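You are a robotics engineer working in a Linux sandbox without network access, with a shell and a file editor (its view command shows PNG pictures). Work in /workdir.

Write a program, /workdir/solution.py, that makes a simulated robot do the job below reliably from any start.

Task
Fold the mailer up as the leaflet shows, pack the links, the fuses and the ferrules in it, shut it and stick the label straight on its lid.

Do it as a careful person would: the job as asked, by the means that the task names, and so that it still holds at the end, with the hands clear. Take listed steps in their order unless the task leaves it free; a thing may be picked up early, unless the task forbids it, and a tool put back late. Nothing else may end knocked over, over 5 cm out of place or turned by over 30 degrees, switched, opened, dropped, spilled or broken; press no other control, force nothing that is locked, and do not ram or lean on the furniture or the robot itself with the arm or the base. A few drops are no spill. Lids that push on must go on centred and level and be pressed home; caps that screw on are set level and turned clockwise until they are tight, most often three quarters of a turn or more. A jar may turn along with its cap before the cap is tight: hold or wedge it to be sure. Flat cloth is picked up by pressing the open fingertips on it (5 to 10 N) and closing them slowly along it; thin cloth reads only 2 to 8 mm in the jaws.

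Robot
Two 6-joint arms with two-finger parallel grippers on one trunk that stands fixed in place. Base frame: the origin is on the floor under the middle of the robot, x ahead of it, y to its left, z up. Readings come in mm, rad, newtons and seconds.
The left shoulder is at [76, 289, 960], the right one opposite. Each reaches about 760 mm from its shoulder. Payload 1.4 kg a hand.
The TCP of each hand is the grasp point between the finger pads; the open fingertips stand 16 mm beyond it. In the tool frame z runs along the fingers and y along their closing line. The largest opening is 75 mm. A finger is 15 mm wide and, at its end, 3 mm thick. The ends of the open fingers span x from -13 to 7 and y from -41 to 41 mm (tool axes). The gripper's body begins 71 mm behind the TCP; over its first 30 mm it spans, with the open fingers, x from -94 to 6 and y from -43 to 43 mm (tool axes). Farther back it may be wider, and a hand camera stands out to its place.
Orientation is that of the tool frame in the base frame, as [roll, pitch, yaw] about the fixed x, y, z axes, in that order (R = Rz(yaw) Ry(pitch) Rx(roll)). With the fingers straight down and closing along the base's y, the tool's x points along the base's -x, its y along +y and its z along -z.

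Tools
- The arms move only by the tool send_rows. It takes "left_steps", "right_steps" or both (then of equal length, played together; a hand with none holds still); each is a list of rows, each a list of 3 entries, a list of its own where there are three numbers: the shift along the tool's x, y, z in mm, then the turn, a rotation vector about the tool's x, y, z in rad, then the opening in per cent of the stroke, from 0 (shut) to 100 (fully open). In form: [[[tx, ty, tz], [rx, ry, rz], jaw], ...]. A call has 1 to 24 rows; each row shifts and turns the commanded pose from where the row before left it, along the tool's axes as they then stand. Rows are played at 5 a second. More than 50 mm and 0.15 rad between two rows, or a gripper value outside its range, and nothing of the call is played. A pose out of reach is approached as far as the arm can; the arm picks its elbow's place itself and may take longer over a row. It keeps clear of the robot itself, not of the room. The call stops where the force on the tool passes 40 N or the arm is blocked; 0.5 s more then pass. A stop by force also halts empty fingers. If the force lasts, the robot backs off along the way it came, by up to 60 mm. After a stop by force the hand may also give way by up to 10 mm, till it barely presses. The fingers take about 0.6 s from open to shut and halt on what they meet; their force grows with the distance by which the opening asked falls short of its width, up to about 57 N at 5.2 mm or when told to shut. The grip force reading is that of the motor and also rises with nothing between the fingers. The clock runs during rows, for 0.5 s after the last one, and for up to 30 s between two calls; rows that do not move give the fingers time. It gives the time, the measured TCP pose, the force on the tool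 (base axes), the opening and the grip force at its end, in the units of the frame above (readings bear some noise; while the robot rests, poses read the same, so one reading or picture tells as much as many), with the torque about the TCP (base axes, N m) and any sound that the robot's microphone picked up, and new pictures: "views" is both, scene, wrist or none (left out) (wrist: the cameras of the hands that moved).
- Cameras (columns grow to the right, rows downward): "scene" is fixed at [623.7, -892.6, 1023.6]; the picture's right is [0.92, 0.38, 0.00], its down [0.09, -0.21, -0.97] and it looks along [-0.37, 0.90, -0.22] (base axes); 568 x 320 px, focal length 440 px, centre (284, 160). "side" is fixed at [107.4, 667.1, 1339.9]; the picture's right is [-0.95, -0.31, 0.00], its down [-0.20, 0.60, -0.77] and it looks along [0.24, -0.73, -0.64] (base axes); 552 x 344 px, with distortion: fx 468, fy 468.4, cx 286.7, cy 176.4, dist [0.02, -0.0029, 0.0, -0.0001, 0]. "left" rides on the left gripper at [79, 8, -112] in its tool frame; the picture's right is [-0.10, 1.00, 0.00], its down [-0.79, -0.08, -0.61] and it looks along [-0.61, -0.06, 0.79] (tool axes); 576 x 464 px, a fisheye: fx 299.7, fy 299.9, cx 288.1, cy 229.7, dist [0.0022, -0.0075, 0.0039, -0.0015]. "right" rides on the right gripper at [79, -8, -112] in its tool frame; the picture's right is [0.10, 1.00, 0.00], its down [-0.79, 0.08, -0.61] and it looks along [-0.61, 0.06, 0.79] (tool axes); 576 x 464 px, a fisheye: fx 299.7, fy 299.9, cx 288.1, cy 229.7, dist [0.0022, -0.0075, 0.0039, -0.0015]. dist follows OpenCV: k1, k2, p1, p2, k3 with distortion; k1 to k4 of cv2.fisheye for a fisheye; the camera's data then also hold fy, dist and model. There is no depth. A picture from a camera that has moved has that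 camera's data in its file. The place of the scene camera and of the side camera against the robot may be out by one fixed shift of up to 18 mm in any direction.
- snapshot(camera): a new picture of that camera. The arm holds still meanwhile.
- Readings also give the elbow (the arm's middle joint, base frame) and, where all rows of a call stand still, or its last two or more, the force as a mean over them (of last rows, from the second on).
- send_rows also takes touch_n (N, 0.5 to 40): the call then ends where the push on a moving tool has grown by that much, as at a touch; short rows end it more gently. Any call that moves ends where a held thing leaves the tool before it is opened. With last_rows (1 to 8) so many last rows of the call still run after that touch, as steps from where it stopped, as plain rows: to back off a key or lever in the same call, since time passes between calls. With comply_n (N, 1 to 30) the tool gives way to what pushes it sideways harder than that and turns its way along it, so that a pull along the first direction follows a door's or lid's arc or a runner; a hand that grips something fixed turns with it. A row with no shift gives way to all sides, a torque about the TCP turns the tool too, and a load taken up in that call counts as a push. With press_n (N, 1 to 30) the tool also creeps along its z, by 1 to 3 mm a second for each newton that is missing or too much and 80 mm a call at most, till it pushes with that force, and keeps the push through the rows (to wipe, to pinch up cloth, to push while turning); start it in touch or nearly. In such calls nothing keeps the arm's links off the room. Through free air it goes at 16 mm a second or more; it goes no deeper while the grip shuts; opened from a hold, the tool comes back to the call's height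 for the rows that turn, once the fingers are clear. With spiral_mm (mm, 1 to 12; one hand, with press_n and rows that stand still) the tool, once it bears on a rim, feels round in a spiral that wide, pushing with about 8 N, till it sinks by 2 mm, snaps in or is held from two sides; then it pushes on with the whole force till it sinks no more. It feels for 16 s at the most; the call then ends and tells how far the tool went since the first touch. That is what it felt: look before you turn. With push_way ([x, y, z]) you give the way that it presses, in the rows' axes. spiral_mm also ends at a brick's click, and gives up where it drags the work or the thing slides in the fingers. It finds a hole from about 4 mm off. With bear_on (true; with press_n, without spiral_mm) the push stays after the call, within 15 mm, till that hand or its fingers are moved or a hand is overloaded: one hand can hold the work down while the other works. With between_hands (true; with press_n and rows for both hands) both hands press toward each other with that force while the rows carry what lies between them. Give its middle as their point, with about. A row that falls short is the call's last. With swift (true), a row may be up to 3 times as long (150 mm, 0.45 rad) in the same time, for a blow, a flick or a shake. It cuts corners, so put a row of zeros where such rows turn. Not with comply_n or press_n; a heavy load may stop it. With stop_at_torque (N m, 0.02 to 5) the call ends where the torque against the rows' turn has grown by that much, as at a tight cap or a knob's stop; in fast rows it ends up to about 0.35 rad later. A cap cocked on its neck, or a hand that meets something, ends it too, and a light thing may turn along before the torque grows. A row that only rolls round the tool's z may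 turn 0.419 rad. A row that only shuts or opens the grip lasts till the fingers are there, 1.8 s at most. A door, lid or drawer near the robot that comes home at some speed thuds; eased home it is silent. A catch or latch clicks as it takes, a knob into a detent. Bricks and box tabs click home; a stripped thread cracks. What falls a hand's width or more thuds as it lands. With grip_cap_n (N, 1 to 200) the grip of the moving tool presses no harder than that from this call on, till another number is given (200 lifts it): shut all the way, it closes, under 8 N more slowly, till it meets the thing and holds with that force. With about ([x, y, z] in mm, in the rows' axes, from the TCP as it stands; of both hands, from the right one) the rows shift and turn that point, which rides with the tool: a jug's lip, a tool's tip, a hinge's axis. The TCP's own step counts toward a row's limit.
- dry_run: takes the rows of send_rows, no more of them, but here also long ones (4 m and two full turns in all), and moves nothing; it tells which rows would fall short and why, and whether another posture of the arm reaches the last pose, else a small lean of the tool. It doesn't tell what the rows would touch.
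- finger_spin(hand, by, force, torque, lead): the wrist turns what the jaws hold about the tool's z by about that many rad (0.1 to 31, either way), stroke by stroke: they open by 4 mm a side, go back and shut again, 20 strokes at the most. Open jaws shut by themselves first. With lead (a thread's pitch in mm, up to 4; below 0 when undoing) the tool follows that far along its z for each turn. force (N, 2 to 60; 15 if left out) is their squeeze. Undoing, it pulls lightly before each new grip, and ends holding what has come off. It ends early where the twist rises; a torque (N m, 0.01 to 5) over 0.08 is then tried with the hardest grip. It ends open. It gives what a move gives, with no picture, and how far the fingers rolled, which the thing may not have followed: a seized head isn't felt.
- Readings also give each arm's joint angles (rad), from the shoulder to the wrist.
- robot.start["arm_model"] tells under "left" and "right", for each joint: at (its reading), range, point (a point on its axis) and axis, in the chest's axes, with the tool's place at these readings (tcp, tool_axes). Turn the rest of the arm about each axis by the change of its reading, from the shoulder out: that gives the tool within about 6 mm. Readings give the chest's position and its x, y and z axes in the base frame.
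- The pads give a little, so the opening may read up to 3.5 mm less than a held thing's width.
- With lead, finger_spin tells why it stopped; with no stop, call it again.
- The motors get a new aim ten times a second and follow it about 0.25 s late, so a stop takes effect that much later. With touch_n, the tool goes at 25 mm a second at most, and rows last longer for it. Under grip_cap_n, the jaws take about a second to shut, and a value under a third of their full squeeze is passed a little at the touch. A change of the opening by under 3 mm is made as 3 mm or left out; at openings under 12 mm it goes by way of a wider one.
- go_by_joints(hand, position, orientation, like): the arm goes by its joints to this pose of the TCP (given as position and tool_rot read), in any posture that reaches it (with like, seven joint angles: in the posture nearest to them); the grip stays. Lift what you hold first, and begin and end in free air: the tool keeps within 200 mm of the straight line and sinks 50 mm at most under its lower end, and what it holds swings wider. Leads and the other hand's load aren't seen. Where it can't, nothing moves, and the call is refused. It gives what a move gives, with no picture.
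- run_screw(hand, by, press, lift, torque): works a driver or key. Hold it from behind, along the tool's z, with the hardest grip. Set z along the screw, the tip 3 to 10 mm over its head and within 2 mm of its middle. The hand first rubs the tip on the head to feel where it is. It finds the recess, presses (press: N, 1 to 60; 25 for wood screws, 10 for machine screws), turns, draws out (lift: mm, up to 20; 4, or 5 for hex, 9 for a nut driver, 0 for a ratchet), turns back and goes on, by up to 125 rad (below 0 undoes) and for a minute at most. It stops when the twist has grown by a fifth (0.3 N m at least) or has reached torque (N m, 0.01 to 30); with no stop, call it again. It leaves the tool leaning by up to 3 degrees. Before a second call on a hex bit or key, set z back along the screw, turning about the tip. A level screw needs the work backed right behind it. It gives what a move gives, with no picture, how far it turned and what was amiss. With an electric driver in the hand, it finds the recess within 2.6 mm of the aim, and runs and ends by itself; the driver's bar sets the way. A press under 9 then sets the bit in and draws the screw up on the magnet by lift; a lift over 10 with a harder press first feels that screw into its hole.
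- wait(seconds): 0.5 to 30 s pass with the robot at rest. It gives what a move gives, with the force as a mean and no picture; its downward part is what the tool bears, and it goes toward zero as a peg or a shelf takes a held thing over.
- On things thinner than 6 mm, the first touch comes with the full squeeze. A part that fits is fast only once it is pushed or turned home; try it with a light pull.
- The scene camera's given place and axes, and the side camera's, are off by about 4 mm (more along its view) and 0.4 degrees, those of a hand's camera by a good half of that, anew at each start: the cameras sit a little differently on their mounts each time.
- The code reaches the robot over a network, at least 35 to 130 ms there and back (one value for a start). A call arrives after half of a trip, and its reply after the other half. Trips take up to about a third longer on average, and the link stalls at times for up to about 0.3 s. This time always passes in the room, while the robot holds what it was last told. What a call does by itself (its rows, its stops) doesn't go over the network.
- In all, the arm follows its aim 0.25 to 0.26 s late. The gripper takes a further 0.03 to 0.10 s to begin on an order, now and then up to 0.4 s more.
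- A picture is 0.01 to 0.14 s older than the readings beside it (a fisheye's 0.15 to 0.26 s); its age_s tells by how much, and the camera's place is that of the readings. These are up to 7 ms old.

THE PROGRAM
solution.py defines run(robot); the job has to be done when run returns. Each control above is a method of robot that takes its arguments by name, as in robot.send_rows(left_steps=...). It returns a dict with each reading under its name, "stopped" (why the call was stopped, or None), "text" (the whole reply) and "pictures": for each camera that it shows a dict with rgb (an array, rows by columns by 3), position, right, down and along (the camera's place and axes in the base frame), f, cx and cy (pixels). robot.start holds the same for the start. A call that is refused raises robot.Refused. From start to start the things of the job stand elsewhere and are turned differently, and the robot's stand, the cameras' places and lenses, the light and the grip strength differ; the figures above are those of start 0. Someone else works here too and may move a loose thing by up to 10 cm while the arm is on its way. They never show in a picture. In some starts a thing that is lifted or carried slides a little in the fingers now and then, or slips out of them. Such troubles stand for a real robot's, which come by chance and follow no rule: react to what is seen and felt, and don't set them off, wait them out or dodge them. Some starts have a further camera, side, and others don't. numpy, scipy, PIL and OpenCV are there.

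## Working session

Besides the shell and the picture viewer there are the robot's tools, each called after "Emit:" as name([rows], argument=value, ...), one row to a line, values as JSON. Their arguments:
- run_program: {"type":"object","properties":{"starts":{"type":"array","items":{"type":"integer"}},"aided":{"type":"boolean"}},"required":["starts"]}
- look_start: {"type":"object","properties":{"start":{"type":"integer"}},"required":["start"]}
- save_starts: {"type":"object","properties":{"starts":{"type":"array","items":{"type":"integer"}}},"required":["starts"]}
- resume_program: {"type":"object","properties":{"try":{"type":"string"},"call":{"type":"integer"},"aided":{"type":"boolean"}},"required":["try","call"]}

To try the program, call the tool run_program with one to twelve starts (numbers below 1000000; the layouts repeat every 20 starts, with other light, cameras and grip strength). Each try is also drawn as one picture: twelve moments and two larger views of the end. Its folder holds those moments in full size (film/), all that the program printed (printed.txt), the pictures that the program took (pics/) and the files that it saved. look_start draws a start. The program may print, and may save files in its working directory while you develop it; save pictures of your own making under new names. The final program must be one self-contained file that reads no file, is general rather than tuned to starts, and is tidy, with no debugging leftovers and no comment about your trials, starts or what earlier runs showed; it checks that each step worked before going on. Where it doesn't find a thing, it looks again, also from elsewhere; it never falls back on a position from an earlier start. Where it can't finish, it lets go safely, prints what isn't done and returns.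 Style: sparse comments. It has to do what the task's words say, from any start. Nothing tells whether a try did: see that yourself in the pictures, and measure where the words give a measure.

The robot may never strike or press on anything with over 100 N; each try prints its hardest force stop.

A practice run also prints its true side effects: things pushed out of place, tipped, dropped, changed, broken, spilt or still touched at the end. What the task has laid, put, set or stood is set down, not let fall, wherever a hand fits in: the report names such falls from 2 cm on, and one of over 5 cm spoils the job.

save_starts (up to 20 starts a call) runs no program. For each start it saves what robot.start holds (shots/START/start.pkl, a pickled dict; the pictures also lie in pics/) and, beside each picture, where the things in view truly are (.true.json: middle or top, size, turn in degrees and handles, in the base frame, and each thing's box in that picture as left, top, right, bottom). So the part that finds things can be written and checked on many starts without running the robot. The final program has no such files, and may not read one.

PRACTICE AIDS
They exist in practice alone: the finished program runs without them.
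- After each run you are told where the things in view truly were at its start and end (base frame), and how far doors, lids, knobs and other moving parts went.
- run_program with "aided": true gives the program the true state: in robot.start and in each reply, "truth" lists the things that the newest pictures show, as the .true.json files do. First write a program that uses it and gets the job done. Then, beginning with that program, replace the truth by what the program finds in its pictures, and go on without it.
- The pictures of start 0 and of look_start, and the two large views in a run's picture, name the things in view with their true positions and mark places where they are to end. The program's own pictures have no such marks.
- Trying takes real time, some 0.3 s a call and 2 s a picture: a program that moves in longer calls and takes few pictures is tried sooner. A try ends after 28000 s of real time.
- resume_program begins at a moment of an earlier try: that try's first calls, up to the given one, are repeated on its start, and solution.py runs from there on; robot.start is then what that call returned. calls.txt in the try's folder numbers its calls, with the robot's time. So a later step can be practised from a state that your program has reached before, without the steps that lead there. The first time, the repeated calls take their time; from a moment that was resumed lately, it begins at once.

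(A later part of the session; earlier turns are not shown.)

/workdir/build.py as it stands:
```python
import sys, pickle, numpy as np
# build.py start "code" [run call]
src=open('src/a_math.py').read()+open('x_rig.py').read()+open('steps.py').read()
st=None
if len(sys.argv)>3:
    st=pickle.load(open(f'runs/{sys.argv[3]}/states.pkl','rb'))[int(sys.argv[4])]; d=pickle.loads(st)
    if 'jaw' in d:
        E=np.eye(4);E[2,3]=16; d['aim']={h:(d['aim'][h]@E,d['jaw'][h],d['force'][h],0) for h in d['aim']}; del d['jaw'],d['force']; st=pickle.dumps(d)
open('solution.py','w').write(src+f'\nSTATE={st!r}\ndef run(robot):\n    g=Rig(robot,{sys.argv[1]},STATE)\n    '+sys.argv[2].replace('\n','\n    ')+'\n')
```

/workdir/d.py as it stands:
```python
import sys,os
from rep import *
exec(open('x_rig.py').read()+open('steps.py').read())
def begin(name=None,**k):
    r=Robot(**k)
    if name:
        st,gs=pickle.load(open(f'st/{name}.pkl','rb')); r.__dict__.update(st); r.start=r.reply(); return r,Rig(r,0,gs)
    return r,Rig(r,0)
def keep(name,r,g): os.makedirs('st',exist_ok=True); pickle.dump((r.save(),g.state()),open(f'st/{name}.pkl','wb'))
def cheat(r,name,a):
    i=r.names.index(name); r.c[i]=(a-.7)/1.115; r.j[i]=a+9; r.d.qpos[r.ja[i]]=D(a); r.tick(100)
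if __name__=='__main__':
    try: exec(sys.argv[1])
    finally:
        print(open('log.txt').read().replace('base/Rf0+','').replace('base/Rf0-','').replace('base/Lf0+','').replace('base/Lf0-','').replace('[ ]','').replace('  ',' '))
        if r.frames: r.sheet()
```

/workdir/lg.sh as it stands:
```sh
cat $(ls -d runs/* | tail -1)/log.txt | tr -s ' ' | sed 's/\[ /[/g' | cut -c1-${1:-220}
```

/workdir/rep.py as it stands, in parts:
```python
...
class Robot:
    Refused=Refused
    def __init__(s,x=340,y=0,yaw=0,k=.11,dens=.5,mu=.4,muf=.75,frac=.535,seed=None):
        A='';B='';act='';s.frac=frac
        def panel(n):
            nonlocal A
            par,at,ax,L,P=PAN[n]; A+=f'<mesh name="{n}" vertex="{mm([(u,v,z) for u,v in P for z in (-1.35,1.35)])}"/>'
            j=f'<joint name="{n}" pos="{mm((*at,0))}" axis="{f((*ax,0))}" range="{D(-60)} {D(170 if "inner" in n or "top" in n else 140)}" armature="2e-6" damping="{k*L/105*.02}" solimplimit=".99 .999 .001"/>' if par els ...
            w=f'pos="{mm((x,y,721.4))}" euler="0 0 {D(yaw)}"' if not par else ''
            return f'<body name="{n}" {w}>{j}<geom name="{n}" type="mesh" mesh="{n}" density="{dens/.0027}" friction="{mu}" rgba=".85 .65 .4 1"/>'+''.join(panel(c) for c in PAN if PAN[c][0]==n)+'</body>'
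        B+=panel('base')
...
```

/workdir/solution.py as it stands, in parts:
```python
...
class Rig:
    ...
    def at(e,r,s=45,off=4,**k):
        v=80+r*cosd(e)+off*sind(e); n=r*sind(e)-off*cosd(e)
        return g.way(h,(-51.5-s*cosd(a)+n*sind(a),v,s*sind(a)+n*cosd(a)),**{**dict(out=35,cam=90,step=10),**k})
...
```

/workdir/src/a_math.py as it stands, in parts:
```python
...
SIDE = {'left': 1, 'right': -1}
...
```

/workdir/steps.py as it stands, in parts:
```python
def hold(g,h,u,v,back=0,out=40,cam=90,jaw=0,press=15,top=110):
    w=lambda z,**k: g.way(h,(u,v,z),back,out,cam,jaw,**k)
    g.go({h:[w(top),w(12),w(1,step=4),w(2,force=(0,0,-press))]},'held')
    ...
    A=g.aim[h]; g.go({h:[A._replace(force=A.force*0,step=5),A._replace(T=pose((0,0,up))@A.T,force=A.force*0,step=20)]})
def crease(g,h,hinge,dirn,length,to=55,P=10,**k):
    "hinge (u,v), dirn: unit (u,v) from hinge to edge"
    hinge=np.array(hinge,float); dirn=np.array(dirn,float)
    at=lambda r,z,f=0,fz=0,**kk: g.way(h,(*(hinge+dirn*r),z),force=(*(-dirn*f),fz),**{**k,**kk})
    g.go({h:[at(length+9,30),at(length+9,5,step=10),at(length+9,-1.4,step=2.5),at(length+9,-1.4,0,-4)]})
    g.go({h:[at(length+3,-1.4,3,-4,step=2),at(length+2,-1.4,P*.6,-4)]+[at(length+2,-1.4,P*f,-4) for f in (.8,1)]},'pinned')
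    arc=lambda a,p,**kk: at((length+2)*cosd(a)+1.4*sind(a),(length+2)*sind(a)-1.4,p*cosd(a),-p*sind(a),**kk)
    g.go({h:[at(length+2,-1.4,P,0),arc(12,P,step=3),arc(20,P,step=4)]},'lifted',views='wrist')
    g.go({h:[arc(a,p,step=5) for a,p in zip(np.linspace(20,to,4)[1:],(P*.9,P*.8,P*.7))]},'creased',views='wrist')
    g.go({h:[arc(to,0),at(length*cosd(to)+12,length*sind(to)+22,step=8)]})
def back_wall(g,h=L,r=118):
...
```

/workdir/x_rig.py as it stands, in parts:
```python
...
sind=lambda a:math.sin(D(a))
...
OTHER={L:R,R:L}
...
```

View /workdir/v/a.png

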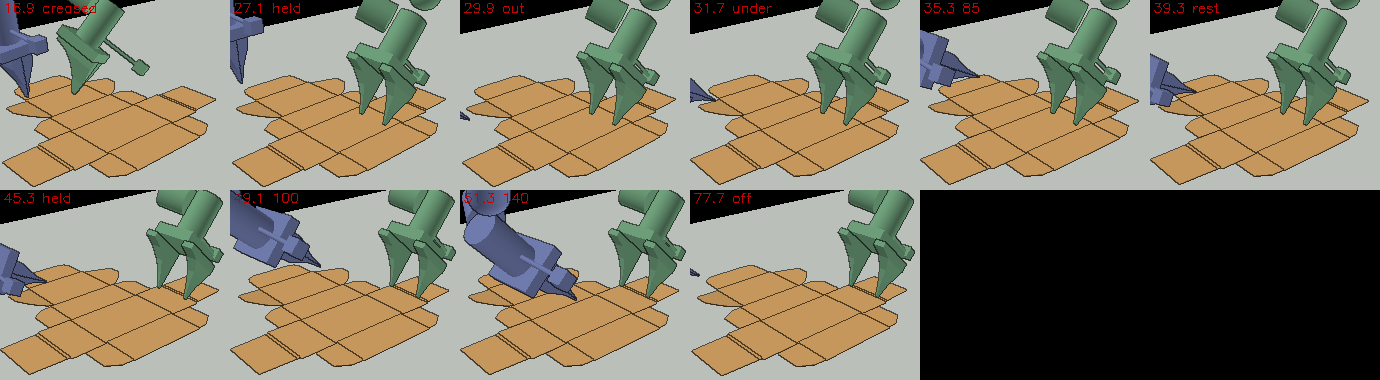

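```bash
cd /workdir && python3 - <<'E'
s=open('rep.py').read(); s=s.replace("dens=.5,mu=.4","dens=.5,mu=.55"); open('rep.py','w').write(s)
s=open('steps.py').read()
s=s.replace("press=15,top","press=20,top").replace("to=55,P=10","to=55,P=9")
s=s.replace("+[at(length+2,-1.4,P*f,-4) for f in (.8,1)]},'pinned')","+[at(length+2,-1.4,P*f,-4) for f in (.8,1)],o:[H]*4+[H._replace(force=H.force+g.M[:3,:2]@dirn*3)]},'pinned')")
s=s.replace("    hinge=np.array(hinge,float); dirn=np.array(dirn,float)\n","    hinge=np.array(hinge,float); dirn=np.array(dirn,float); o=OTHER[h]; H=g.aim[o]\n").replace("g.M[:3,:2]@dirn*3","g.M[:3,:2]@(dirn*(1,SIDE[h]))*3")
s=s.replace("length*sind(to)+22,step=8)]})","length*sind(to)+22,step=8)],o:[H]})")
open('steps.py','w').write(s)
E
python3 d.py "r,g=begin(x=324,y=10,yaw=3); r.views=((140,25),); back_wall(g); keep('back',r,g); r.frames=r.frames[3:]" | cut -c1-170 | tail -13;  python3 build.py 16 "g.look(); release(g,R); back_wall(g)" 013_start16 2
```

```text
1 l e[-1 0 -3] F[-8 3 -1] r e[-1 1 -2] F[-5 -2 0] [0 0] 3  
2 held r e[-1 0 2] F[-2 -1 22] [0 0] 3  [lid/Rf0-]
3 l e[0 0 0] F[1 0 6] [0 0] 3  [lid/Rf0- table/Lf0+]
<string>:44: RuntimeWarning: invalid value encountered in scalar divide
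Traceback (most recent call last):
  File "/workdir/d.py", line 13, in <module>
    try: exec(sys.argv[1])
         ~~~~^^^^^^^^^^^^^
  File "<string>", line 1, in <module>
  File "<string>", line 96, in back_wall
  File "<string>", line 87, in crease
  File "<string>", line 48, in go
  File "<string>", line 44, in expand
ValueError: cannot convert float NaN to integer
```

Emit:
resume_program(try="013_start16", call=2, aided=true)

```text
start 16: the program crashed; ended at 17 s after 4 calls; force stops 0; side effects: mb box lid is still touched; picture: runs/030_start16/film.png
truly, at the start (base frame, mm): mailer middle [324.0, 10.0, 721.0], turned -87.0 degrees; links middle [565.0, -179.0, 737.0], turned -4.0 degrees; mailer inside top [328.0, 10.0, 723.0], turned -87.0 degrees; fuses middle [560.0, -257.0, 737.0], turned -4.0 degrees; ferrules middle [554.0, -334.0, 737.0], turned -4.0 degrees; label middle [441.0, 424.0, 795.0], turned -91.0 degrees; mailer left outer wall middle [318.0, 129.0, 721.0], turned to -0.0 degrees (shut 90.0, open 0.0); mailer left wall top middle [316.0, 168.0, 721.0], turned to -0.0 degrees (shut 90.0, open 0.0); mailer left back ear middle [404.0, 117.0, 721.0], turned to 0.0 degrees (shut 90.0, open 0.0); mailer left front ear middle [233.0, 109.0, 721.0], turned to -0.0 degrees (shut 90.0, open 0.0); mailer left inner wall middle [314.0, 206.0, 721.0], turned to -0.0 degrees (shut 90.0, open 0.0); mailer back wall middle [411.0, 15.0, 721.0], turned to -0.0 degrees (shut 90.0, open 0.0); mailer front wall middle [237.0, 6.0, 721.0], turned to 0.0 degrees (shut 90.0, open 0.0); mailer left lid wing middle [491.0, 117.0, 721.0], turned to 0.0 degrees (shut 90.0, open 0.0); mailer lid middle [496.0, 19.0, 721.0], turned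 to -0.0 degrees (shut 90.0, open 0.0); mailer right outer wall middle [330.0, -109.0, 721.0], turned to -0.0 degrees (shut 90.0, open 0.0)
truly, at the end (base frame, mm): mailer middle [324.0, 11.0, 722.0], turned -87.0 degrees; links middle [565.0, -179.0, 737.0], turned -4.0 degrees; mailer inside top [328.0, 11.0, 723.0], turned -87.0 degrees; fuses middle [560.0, -257.0, 737.0], turned -4.0 degrees; ferrules middle [554.0, -334.0, 737.0], turned -4.0 degrees; label middle [441.0, 424.0, 795.0], turned -91.0 degrees; mailer lid middle [496.0, 19.0, 721.0], turned to 0.0 degrees (shut 90.0, open 0.0); mailer left lid wing middle [491.0, 117.0, 721.0], turned to 0.0 degrees (shut 90.0, open 0.0); mailer right lid wing middle [501.0, -79.0, 722.0], turned to 0.1 degrees (shut 90.0, open 0.0); mailer back wall middle [411.0, 15.0, 721.0], turned to -0.0 degrees (shut 90.0, open 0.0); mailer tuck flap middle [578.0, 23.0, 721.0], turned to 0.0 degrees (shut 90.0, open 0.0); mailer left back ear middle [405.0, 118.0, 722.0], turned to 0.0 degrees (shut 90.0, open 0.0); mailer right back ear middle [415.0, -88.0, 722.0], turned to 0.0 degrees (shut 90.0, open 0.0); mailer left wall top middle [316.0, 168.0, 722.0], turned to -0.0 degrees (shut 90.0, open 0.0); mailer left outer wall middle [318.0, 130.0, 722.0], turned to -0.0 degrees (shut 90.0, open 0.0); mailer left inner wall middle [314.0, 206.0, 722.0], turned to -0.0 degrees (shut 90.0, open 0.0)
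truly, parts that move: mailer left outer wall turns from 90 (shut) to 0 (open) degrees: -0 at the start, -0 to -0 on the way, -0 at the end; mailer left wall top turns from 90 (shut) to 0 (open) degrees: -0 at the start, -0 to -0 on the way, -0 at the end; mailer left back ear turns from 90 (shut) to 0 (open) degrees: 0 at the start, 0 to 0 on the way, 0 at the end; mailer left front ear turns from 90 (shut) to 0 (open) degrees: -0 at the start, -0 to -0 on the way, -0 at the end; mailer left inner wall turns from 90 (shut) to 0 (open) degrees: -0 at the start, -0 to -0 on the way, -0 at the end; mailer back wall turns from 90 (shut) to 0 (open) degrees: -0 at the start, -0 to -0 on the way, -0 at the end; mailer front wall turns from 90 (shut) to 0 (open) degrees: 0 at the start, 0 to 0 on the way, 0 at the end; mailer left lid wing turns from 90 (shut) to 0 (open) degrees: 0 at the start, 0 to 0 on the way, 0 at the end
solution.py:172: RuntimeWarning: invalid value encountered in scalar divide
  d=gap(A.T,B.T); n=int(max(np.linalg.norm(d[:3])/B.step,np.linalg.norm(d[3:])/.105,abs(B.jaw-A.jaw)/20,np.linalg.norm(B.force-A.force)/3))+1
Traceback (most recent call last):
  File "solution.py", line 240, in run
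    g.look(); release(g,R); back_wall(g)
                            ~~~~~~~~~^^^
  File "solution.py", line 224, in back_wall
    crease(g,h,(175,72),(0,1),62,**k)
    ~~~~~~^^^^^^^^^^^^^^^^^^^^^^^^^^^
  File "solution.py", line 215, in crease
    g.go({h:[at(length+3,-1.4,3,-4,step=2),at(length+2,-1.4,P*.6,-4)]+[at(length+2,-1.4,P*f,-4) for f in (.8,1)],o:[H]*4+[H._replace(force=H.force+g.M[:3,:2]@(dirn*(1,SIDE[h]))*3)]},'pinned')
    ~~~~^^^^^^^^^^^^^^^^^^^^^^^^^^^^^^^^^^^^^^^^^^^^^^^^^^^^^^^^^^^^^^^^^^^^^^^^^^^^^^^^^^^^^^^^^^^^^^^^^^^^^^^^^^^^^^^^^^^^^^^^^^^^^^^^^^^^^^^^^^^^^^^^^^^^^^^^^^^^^^^^^^^^^^^^^^^^^^^^^^^^^^^
  File "solution.py", line 176, in go
    paths={h:s.expand(h,P) for h,P in paths.items()}; n=max(len(p) for p in paths.values()); rows={}
             ~~~~~~~~^^^^^
  File "solution.py", line 172, in expand
    d=gap(A.T,B.T); n=int(max(np.linalg.norm(d[:3])/B.step,np.linalg.norm(d[3:])/.105,abs(B.jaw-A.jaw)/20,np.linalg.norm(B.force-A.force)/3))+1
                      ~~~^^^^^^^^^^^^^^^^^^^^^^^^^^^^^^^^^^^^^^^^^^^^^^^^^^^^^^^^^^^^^^^^^^^^^^^^^^^^^^^^^^^^^^^^^^^^^^^^^^^^^^^^^^^^^^^^^^^^
ValueError: cannot convert float NaN to integer
```

```bash
cd /workdir && ./lg.sh 300
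```

```text
3 r e[-3 0 1] F[0 0 -1] [0 0] 3 
4 l e[-3 1 2] F[-9 1 0] r e[0 0 0] F[-6 -2 0] [0 0] 3 
5 held r e[-7 -3 0] F[-1 0 20] [0 1] 3 
6 l e[-2 2 -3] F[-4 2 4] [0 1] 3 
```

```bash
cd /workdir && cat x_rig.py && cat steps.py
```

```text
import pickle, time
from collections import namedtuple
np.set_printoptions(precision=1,suppress=True,linewidth=170)
CAL={(5, 'left'): [-0.0316, 0.0394, -0.0487, 0.0764, -0.0246, 0.0254], (5, 'right'): [-0.0056, -0.0014, 0.015, -0.0087, 0.0009, 0.0071], (16, 'left'): [0.0022, 0.0198, -0.0296, 0.0491, 0.0488, -0.0018], (16, 'right'): [-0.0058, -0.0256, 0.0434, -0.0517, -0.0282, -0.0335],(0,'left'):[0]*6,(0,'right'):[0]*6}
FRICTION=np.array([3,12,7,5,7,5.5])*1e-3
KP=np.array([80,80,80,10,10,10.])
LOG=open('log.txt','w')
def log(*a): print(*a,file=LOG,flush=True)
def rd(r,h): return pose(r[h+'_position'],Rotation.from_euler('xyz',r[h+'_tool_rot']).as_matrix())
D=math.radians
sind=lambda a:math.sin(D(a))
cosd=lambda a:math.cos(D(a))
tand=lambda a:math.tan(D(a))
L,R=HANDS
OTHER={L:R,R:L}
END=pose((0,0,TIP))
Way=namedtuple('Way','T jaw force step')
class Rig:
    def __init__(s,robot,start,state=None):
        s.robot=robot; s.off={h:np.array(CAL[start,h]) for h in HANDS}; s.r=robot.start
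        s.cmd={h:rd(s.r,h) for h in HANDS}; s.ff={h:np.zeros(6) for h in HANDS}
        s.aim={h:Way(s.tip(h),75.,np.zeros(3),0) for h in HANDS}; s.n=0; s.states={}; s.things={}; s.err=np.eye(4); s.M=None
        if state: s.__dict__.update(pickle.loads(state)); s.aim={h:Way(*s.aim[h]) for h in HANDS}
        s.note()
        if s.M is None: s.look()
    def note(s):
        for t in s.r.get('truth',[]): s.things[t['name']]=t
        s.states[s.n]=s.state()
        if not hasattr(type(s.robot),'shot'): pickle.dump(s.states,open('states.pkl','wb'))
    def state(s): return pickle.dumps({**{k:getattr(s,k) for k in ('cmd','ff','n','things','M')},'aim':{h:tuple(s.aim[h]) for h in HANDS}})
    def look(s): m=s.things['mailer']; s.M=flat(*m['centre'][:2],721.4,D(m['yaw']+90))@s.err
    def angle(s,n): return s.things['mailer '+n]['now']
    def q(s,h): return inverse(h,rd(s.r,h))[0]
    def tip(s,h): return forward(h,s.q(h)+s.off[h])@END
    def way(s,h,p,back=0,out=0,cam=180,jaw=0,pad=0,force=(0,0,0),step=25):
        """Tips at p (u, outward, up); the hand leans back (to -u) and outward. pad=1/-1: p is the pad nearer to / farther from the outside-front."""
        m=np.array([1,SIDE[h],1]); Rm=axes(-m*(-tand(back),tand(out),1),m*(cosd(cam),sind(cam),0))
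        y=Rm[:,1]*np.sign(Rm[:,1]@(m*(-1,1,0)))
        return Way(s.M@pose(m*p-pad*jaw/2*y,Rm),jaw,s.M[:3,:3]@(m*force),step)
    def expand(s,h,ways):
        out=[]; A=s.aim[h]
        for B in ways:
            d=gap(A.T,B.T); n=int(max(np.linalg.norm(d[:3])/B.step,np.linalg.norm(d[3:])/.105,abs(B.jaw-A.jaw)/20,np.linalg.norm(B.force-A.force)/3))+1
            out+=[Way(blend(A.T,B.T,t),A.jaw+(B.jaw-A.jaw)*t,A.force+(B.force-A.force)*t,0) for t in np.arange(1,n+1)/n]; A=B
        return out
    def go(s,paths,tag='',**kw):
        paths={h:s.expand(h,P) for h,P in paths.items()}; n=max(len(p) for p in paths.values()); rows={}
        for h,P in paths.items():
            rows[h]=[]; last=inverse(h,s.aim[h].T@inv(END))[0]
            for w in P+[P[-1]]*(n-len(P)):
                q,m=inverse(h,w.T@inv(END))
                if m<0: log('LIMIT',h,tag,q.round(2).tolist(),round(m,2))
                s.ff[h]=np.clip(s.ff[h]+4*(q-last),-FRICTION,FRICTION); last=q
                _,PP,AA=chain(h,q); dq=np.cross(AA,w.T[:3,3]-PP)@w.force/1000/KP
                C=forward(h,q-s.off[h]+s.ff[h]+dq); E=inv(s.cmd[h])@C
                assert np.linalg.norm(E[:3,3])<50 and np.linalg.norm(rotvec(E[:3,:3]))<.15,(h,tag,E)
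                rows[h].append([list(E[:3,3]),list(rotvec(E[:3,:3])),w.jaw/.75]); s.cmd[h]=C
            s.aim[h]=P[-1]
        txt=''
        for i in range(0,n,24):
            s.r=s.robot.send_rows(**{h+'_steps':rows[h][i:i+24] for h in paths},**{k:v for k,v in kw.items() if k!='views' or i+24>=n}); s.n+=1
            txt+=' '.join(l for l in s.r['text'].split('\n') if not l.startswith(('left_','right_','left joints','right joints','clock','chest')))
            if s.r['stopped'] or 'out of reach' in s.r['text']:
                s.note(); s.report(paths,tag,txt); raise SystemExit('short')
        s.note(); s.report(paths,tag,txt)
        if tag and hasattr(type(s.robot),'shot'): s.robot.shot(tag)
    def report(s,hands,tag,extra=''):
        if getattr(s,'quiet',0) and not extra.strip(): return
        Mi=inv(s.M); txt=f'{s.n} {tag}'; m=s.things['mailer']
        for h in hands: txt+=f" {h[0]} e{np.int_((Mi[:3,:3]@gap(s.aim[h].T,s.tip(h))[:3]).round())} F{np.int_(np.round(s.r[h+'_force']))}"
        log(txt,s.r['stopped'] or '',np.int_(apply(Mi,m['centre'])[:2].round()),round(m['yaw']+90),m['tilt'] or '',' '.join(t['name'][7:].replace('left ','L').replace('right ','R').replace(' wall','').replace(' ','_')+f"={t['now']:.0f}" for t in sorted(s.r.get('truth',[]),key=lambda t:t['name']) if 'now' in t and abs(t['now'])>2),extra)
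    def wait(s,t): s.r={**s.r,**s.robot.wait(seconds=t)}; s.n+=1; s.note()
    def snap(s,cam):
        s.r={**s.r,**s.robot.snapshot(camera=cam)}; s.n+=1; s.note(); s.report([],'snap '+cam)
    def local(s,h): return apply(inv(s.M),s.tip(h)[:3,3])*(1,SIDE[h],1)
def hold(g,h,u,v,back=0,out=40,cam=90,jaw=0,press=20,top=110):
    w=lambda z,**k: g.way(h,(u,v,z),back,out,cam,jaw,**k)
    g.go({h:[w(top),w(12),w(1,step=4),w(2,force=(0,0,-press))]},'held')
def release(g,h,up=110):
    A=g.aim[h]; g.go({h:[A._replace(force=A.force*0,step=5),A._replace(T=pose((0,0,up))@A.T,force=A.force*0,step=20)]})
def crease(g,h,hinge,dirn,length,to=55,P=9,**k):
    "hinge (u,v), dirn: unit (u,v) from hinge to edge"
    hinge=np.array(hinge,float); dirn=np.array(dirn,float); o=OTHER[h]; H=g.aim[o]
    at=lambda r,z,f=0,fz=0,**kk: g.way(h,(*(hinge+dirn*r),z),force=(*(-dirn*f),fz),**{**k,**kk})
    g.go({h:[at(length+9,30),at(length+9,5,step=10),at(length+9,-1.4,step=2.5),at(length+9,-1.4,0,-4)]})
    g.go({h:[at(length+3,-1.4,3,-4,step=2),at(length+2,-1.4,P*.6,-4)]+[at(length+2,-1.4,P*f,-4) for f in (.8,1)],o:[H]*4+[H._replace(force=H.force+g.M[:3,:2]@(dirn*(1,SIDE[h]))*3)]},'pinned')
    arc=lambda a,p,**kk: at((length+2)*cosd(a)+1.4*sind(a),(length+2)*sind(a)-1.4,p*cosd(a),-p*sind(a),**kk)
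    g.go({h:[at(length+2,-1.4,P,0),arc(12,P,step=3),arc(20,P,step=4)]},'lifted',views='wrist')
    g.go({h:[arc(a,p,step=5) for a,p in zip(np.linspace(20,to,4)[1:],(P*.9,P*.8,P*.7))]},'creased',views='wrist')
    g.go({h:[arc(to,0),at(length*cosd(to)+12,length*sind(to)+22,step=8)],o:[H]})
def back_wall(g,h=L,r=118):
    o=OTHER[h]; k=dict(back=0,out=2)
    g.go({h:[g.way(h,(175,144,90),**k)],o:[g.way(o,(175,25,110),20,35,150)]})
    hold(g,o,175,25,20,35,150)
    crease(g,h,(175,72),(0,1),62,**k)
    release(g,o); hold(g,o,-10,55,0,42,90,60)
    g.go({h:[g.way(h,(175,150,60),0,30),g.way(h,(51.5+r,140,20),0,50),g.way(h,(51.5+r,135,5),0,50,step=8)]},'out',views='wrist')
    arc=lambda a,v,out,n=0,f=0,**k: g.way(h,(51.5+r*cosd(a)-n*sind(a),v,r*sind(a)+n*cosd(a)),0,out,step=12,force=(-f*sind(a),0,f*cosd(a)),**k)
    g.go({h:[arc(0,92,50,4),arc(10,92,55,4,1.5)]},'under',views='wrist')
    g.go({h:[arc(a,92,60,0,1.5) for a in (25,45,65,85)]},'85',views='wrist')
    g.go({h:[arc(a,92,60) for a in (60,40,22)]+[arc(20,50,62)]},'rest',views='wrist')
    release(g,o,40); hold(g,o,0,150,0,42,90,70,top=40)
    g.go({h:[arc(a,50,out,-4,f) for a,out,f in ((40,62,0),(60,60,1),(80,55,1.5),(100,50,1.5))]},'100',views='wrist')
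    g.go({h:[arc(a,50,45,-4,f) for a,f in ((120,1.5),(139,1.8))]},'140',views='wrist')
    g.wait(20)
    g.go({h:[arc(a,50,55,-4) for a in (120,100,80,62)]+[arc(60,165,55)]},'off',views='both')
```

```bash
cd /workdir && cat src/a_math.py && cat build.py d.py lg.sh
```

```text
import math

import cv2
import numpy as np
from scipy.ndimage import map_coordinates
from scipy.spatial.transform import Rotation

HANDS = ('left', 'right')
UP = np.array([0.0, 0.0, 1.0])
TIP = 16.0


# ---------------------------------------------------------------- geometry

def unit(v):
    v = np.asarray(v, float)
    return v / np.linalg.norm(v)


def rot(v):
    return cv2.Rodrigues(np.asarray(v, float))[0]


def rotvec(R):
    return Rotation.from_matrix(R).as_rotvec()


def pose(p=(0, 0, 0), R=None):
    T = np.eye(4)
    T[:3, 3] = p
    if R is not None:
        T[:3, :3] = R
    return T


def inv(T):
    return pose(-T[:3, :3].T @ T[:3, 3], T[:3, :3].T)


def apply(T, P):
    return np.asarray(P, float) @ T[:3, :3].T + T[:3, 3]


def screw(point, axis, angle):
    R = rot(np.asarray(axis, float) * angle)
    return pose(point - R @ point, R)


def twist(x):
    return pose(x[:3], rot(x[3:6]))


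def gap(A, B):
    return np.r_[B[:3, 3] - A[:3, 3], rotvec(B[:3, :3] @ A[:3, :3].T)]


def blend(A, B, s):
    d = gap(A, B) * s
    return pose(A[:3, 3] + d[:3], rot(d[3:]) @ A[:3, :3])


def axes(z, x):
    z = unit(z)
    x = unit(x - z * np.dot(x, z))
    return np.c_[x, np.cross(z, x), z]


def flat(x, y, z, yaw):
    return pose((x, y, z), rot(UP * yaw))


def yaw_of(T):
    return math.atan2(T[1, 0], T[0, 0])


def wrap(a):
    return (a + math.pi) % (2 * math.pi) - math.pi


# -------------------------------------------------------------- kinematics

SIDE = {'left': 1, 'right': -1}
JOINT_AT = np.array([[60, 0, 919.1], [80, 0, 960], [80, 0, 1224], [325, 0, 1284], [399, 0, 1323.5], [434.3, 0, 1284]])
JOINT_ZERO = np.array([0, 0, math.pi / 2, 0, math.pi / 2, 0])
JOINT_LOW = np.array([-2.583, -1.535, 0.035, -1.535, 0.035, -2.059])
JOINT_HIGH = np.array([3.019, 2.059, 3.054, 1.535, 3.106, 2.059])
TOOL_ZERO = pose((565.3, 0, 1240), axes((1, 0, 0), (0, 0, -1)))
UPPER, FORE, FORE_TILT = 264.0, math.hypot(245, 60), math.atan2(60, 245)


def chain(hand, q):
    """The tool's pose, and each joint's point and axis, at joint angles q."""
    s = SIDE[hand]
    ways = np.array([[0, 0, -s], [0, 1, 0], [0, 1, 0], [0, 1, 0], [0, 0, s], [-s, 0, 0]], float)
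    T = pose((0, 300 * s, 0))
    points, turned = [], []
    for at, way, angle in zip(JOINT_AT, ways, q - JOINT_ZERO):
        points.append(apply(T, at))
        turned.append(T[:3, :3] @ way)
        T = T @ screw(at, way, angle)
    return T @ TOOL_ZERO, np.array(points), np.array(turned)


def forward(hand, q):
    return chain(hand, q)[0]


def inverse(hand, T):
    """Elbow-up joint angles for a tool pose, and their least margin to a limit (negative: out of reach)."""
    s = SIDE[hand]
    w = apply(T, (-44, 0, -166.3)) - (60, 300 * s, 960)
    heading = math.atan2(w[1], w[0])
    R = rot(-UP * heading) @ T[:3, :3]
    z = R[:, 2]
    pitch = math.atan2(-z[2], z[0])
    pitch += 2 * math.pi * (pitch < -2)
    swing = math.asin(np.clip(z[1], -1, 1))
    x = rot(-UP * swing) @ rot((0, -pitch, 0)) @ R[:, 0]
    roll = math.atan2(x[1], -x[2])
    r = math.hypot(w[0], w[1]) - 20 - 74 * math.cos(pitch)
    h = w[2] + 74 * math.sin(pitch)
    c = (r * r + h * h - UPPER ** 2 - FORE ** 2) / (2 * UPPER * FORE)
    bend = math.acos(np.clip(c, -1, 1))
    lean = math.atan2(r, h) - math.atan2(FORE * math.sin(bend), UPPER + FORE * math.cos(bend))
    elbow = bend + FORE_TILT
    q = np.array([-s * heading, lean, elbow, pitch - lean - elbow + math.pi / 2, math.pi / 2 + s * swing, -s * roll])
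    margin = min((q - JOINT_LOW).min(), (JOINT_HIGH - q).min(), (0.97 - c) * 2)
    return q, margin
import sys, pickle, numpy as np
# build.py start "code" [run call]
src=open('src/a_math.py').read()+open('x_rig.py').read()+open('steps.py').read()
st=None
if len(sys.argv)>3:
    st=pickle.load(open(f'runs/{sys.argv[3]}/states.pkl','rb'))[int(sys.argv[4])]; d=pickle.loads(st)
    if 'jaw' in d:
        E=np.eye(4);E[2,3]=16; d['aim']={h:(d['aim'][h]@E,d['jaw'][h],d['force'][h],0) for h in d['aim']}; del d['jaw'],d['force']; st=pickle.dumps(d)
open('solution.py','w').write(src+f'\nSTATE={st!r}\ndef run(robot):\n    g=Rig(robot,{sys.argv[1]},STATE)\n    '+sys.argv[2].replace('\n','\n    ')+'\n')
import sys,os
from rep import *
exec(open('x_rig.py').read()+open('steps.py').read())
def begin(name=None,**k):
    r=Robot(**k)
    if name:
        st,gs=pickle.load(open(f'st/{name}.pkl','rb')); r.__dict__.update(st); r.start=r.reply(); return r,Rig(r,0,gs)
    return r,Rig(r,0)
def keep(name,r,g): os.makedirs('st',exist_ok=True); pickle.dump((r.save(),g.state()),open(f'st/{name}.pkl','wb'))
def cheat(r,name,a):
    i=r.names.index(name); r.c[i]=(a-.7)/1.115; r.j[i]=a+9; r.d.qpos[r.ja[i]]=D(a); r.tick(100)
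if __name__=='__main__':
    try: exec(sys.argv[1])
    finally:
        print(open('log.txt').read().replace('base/Rf0+','').replace('base/Rf0-','').replace('base/Lf0+','').replace('base/Lf0-','').replace('[ ]','').replace('  ',' '))
        if r.frames: r.sheet()
cat $(ls -d runs/* | tail -1)/log.txt | tr -s ' ' | sed 's/\[ /[/g' | cut -c1-${1:-220}
```

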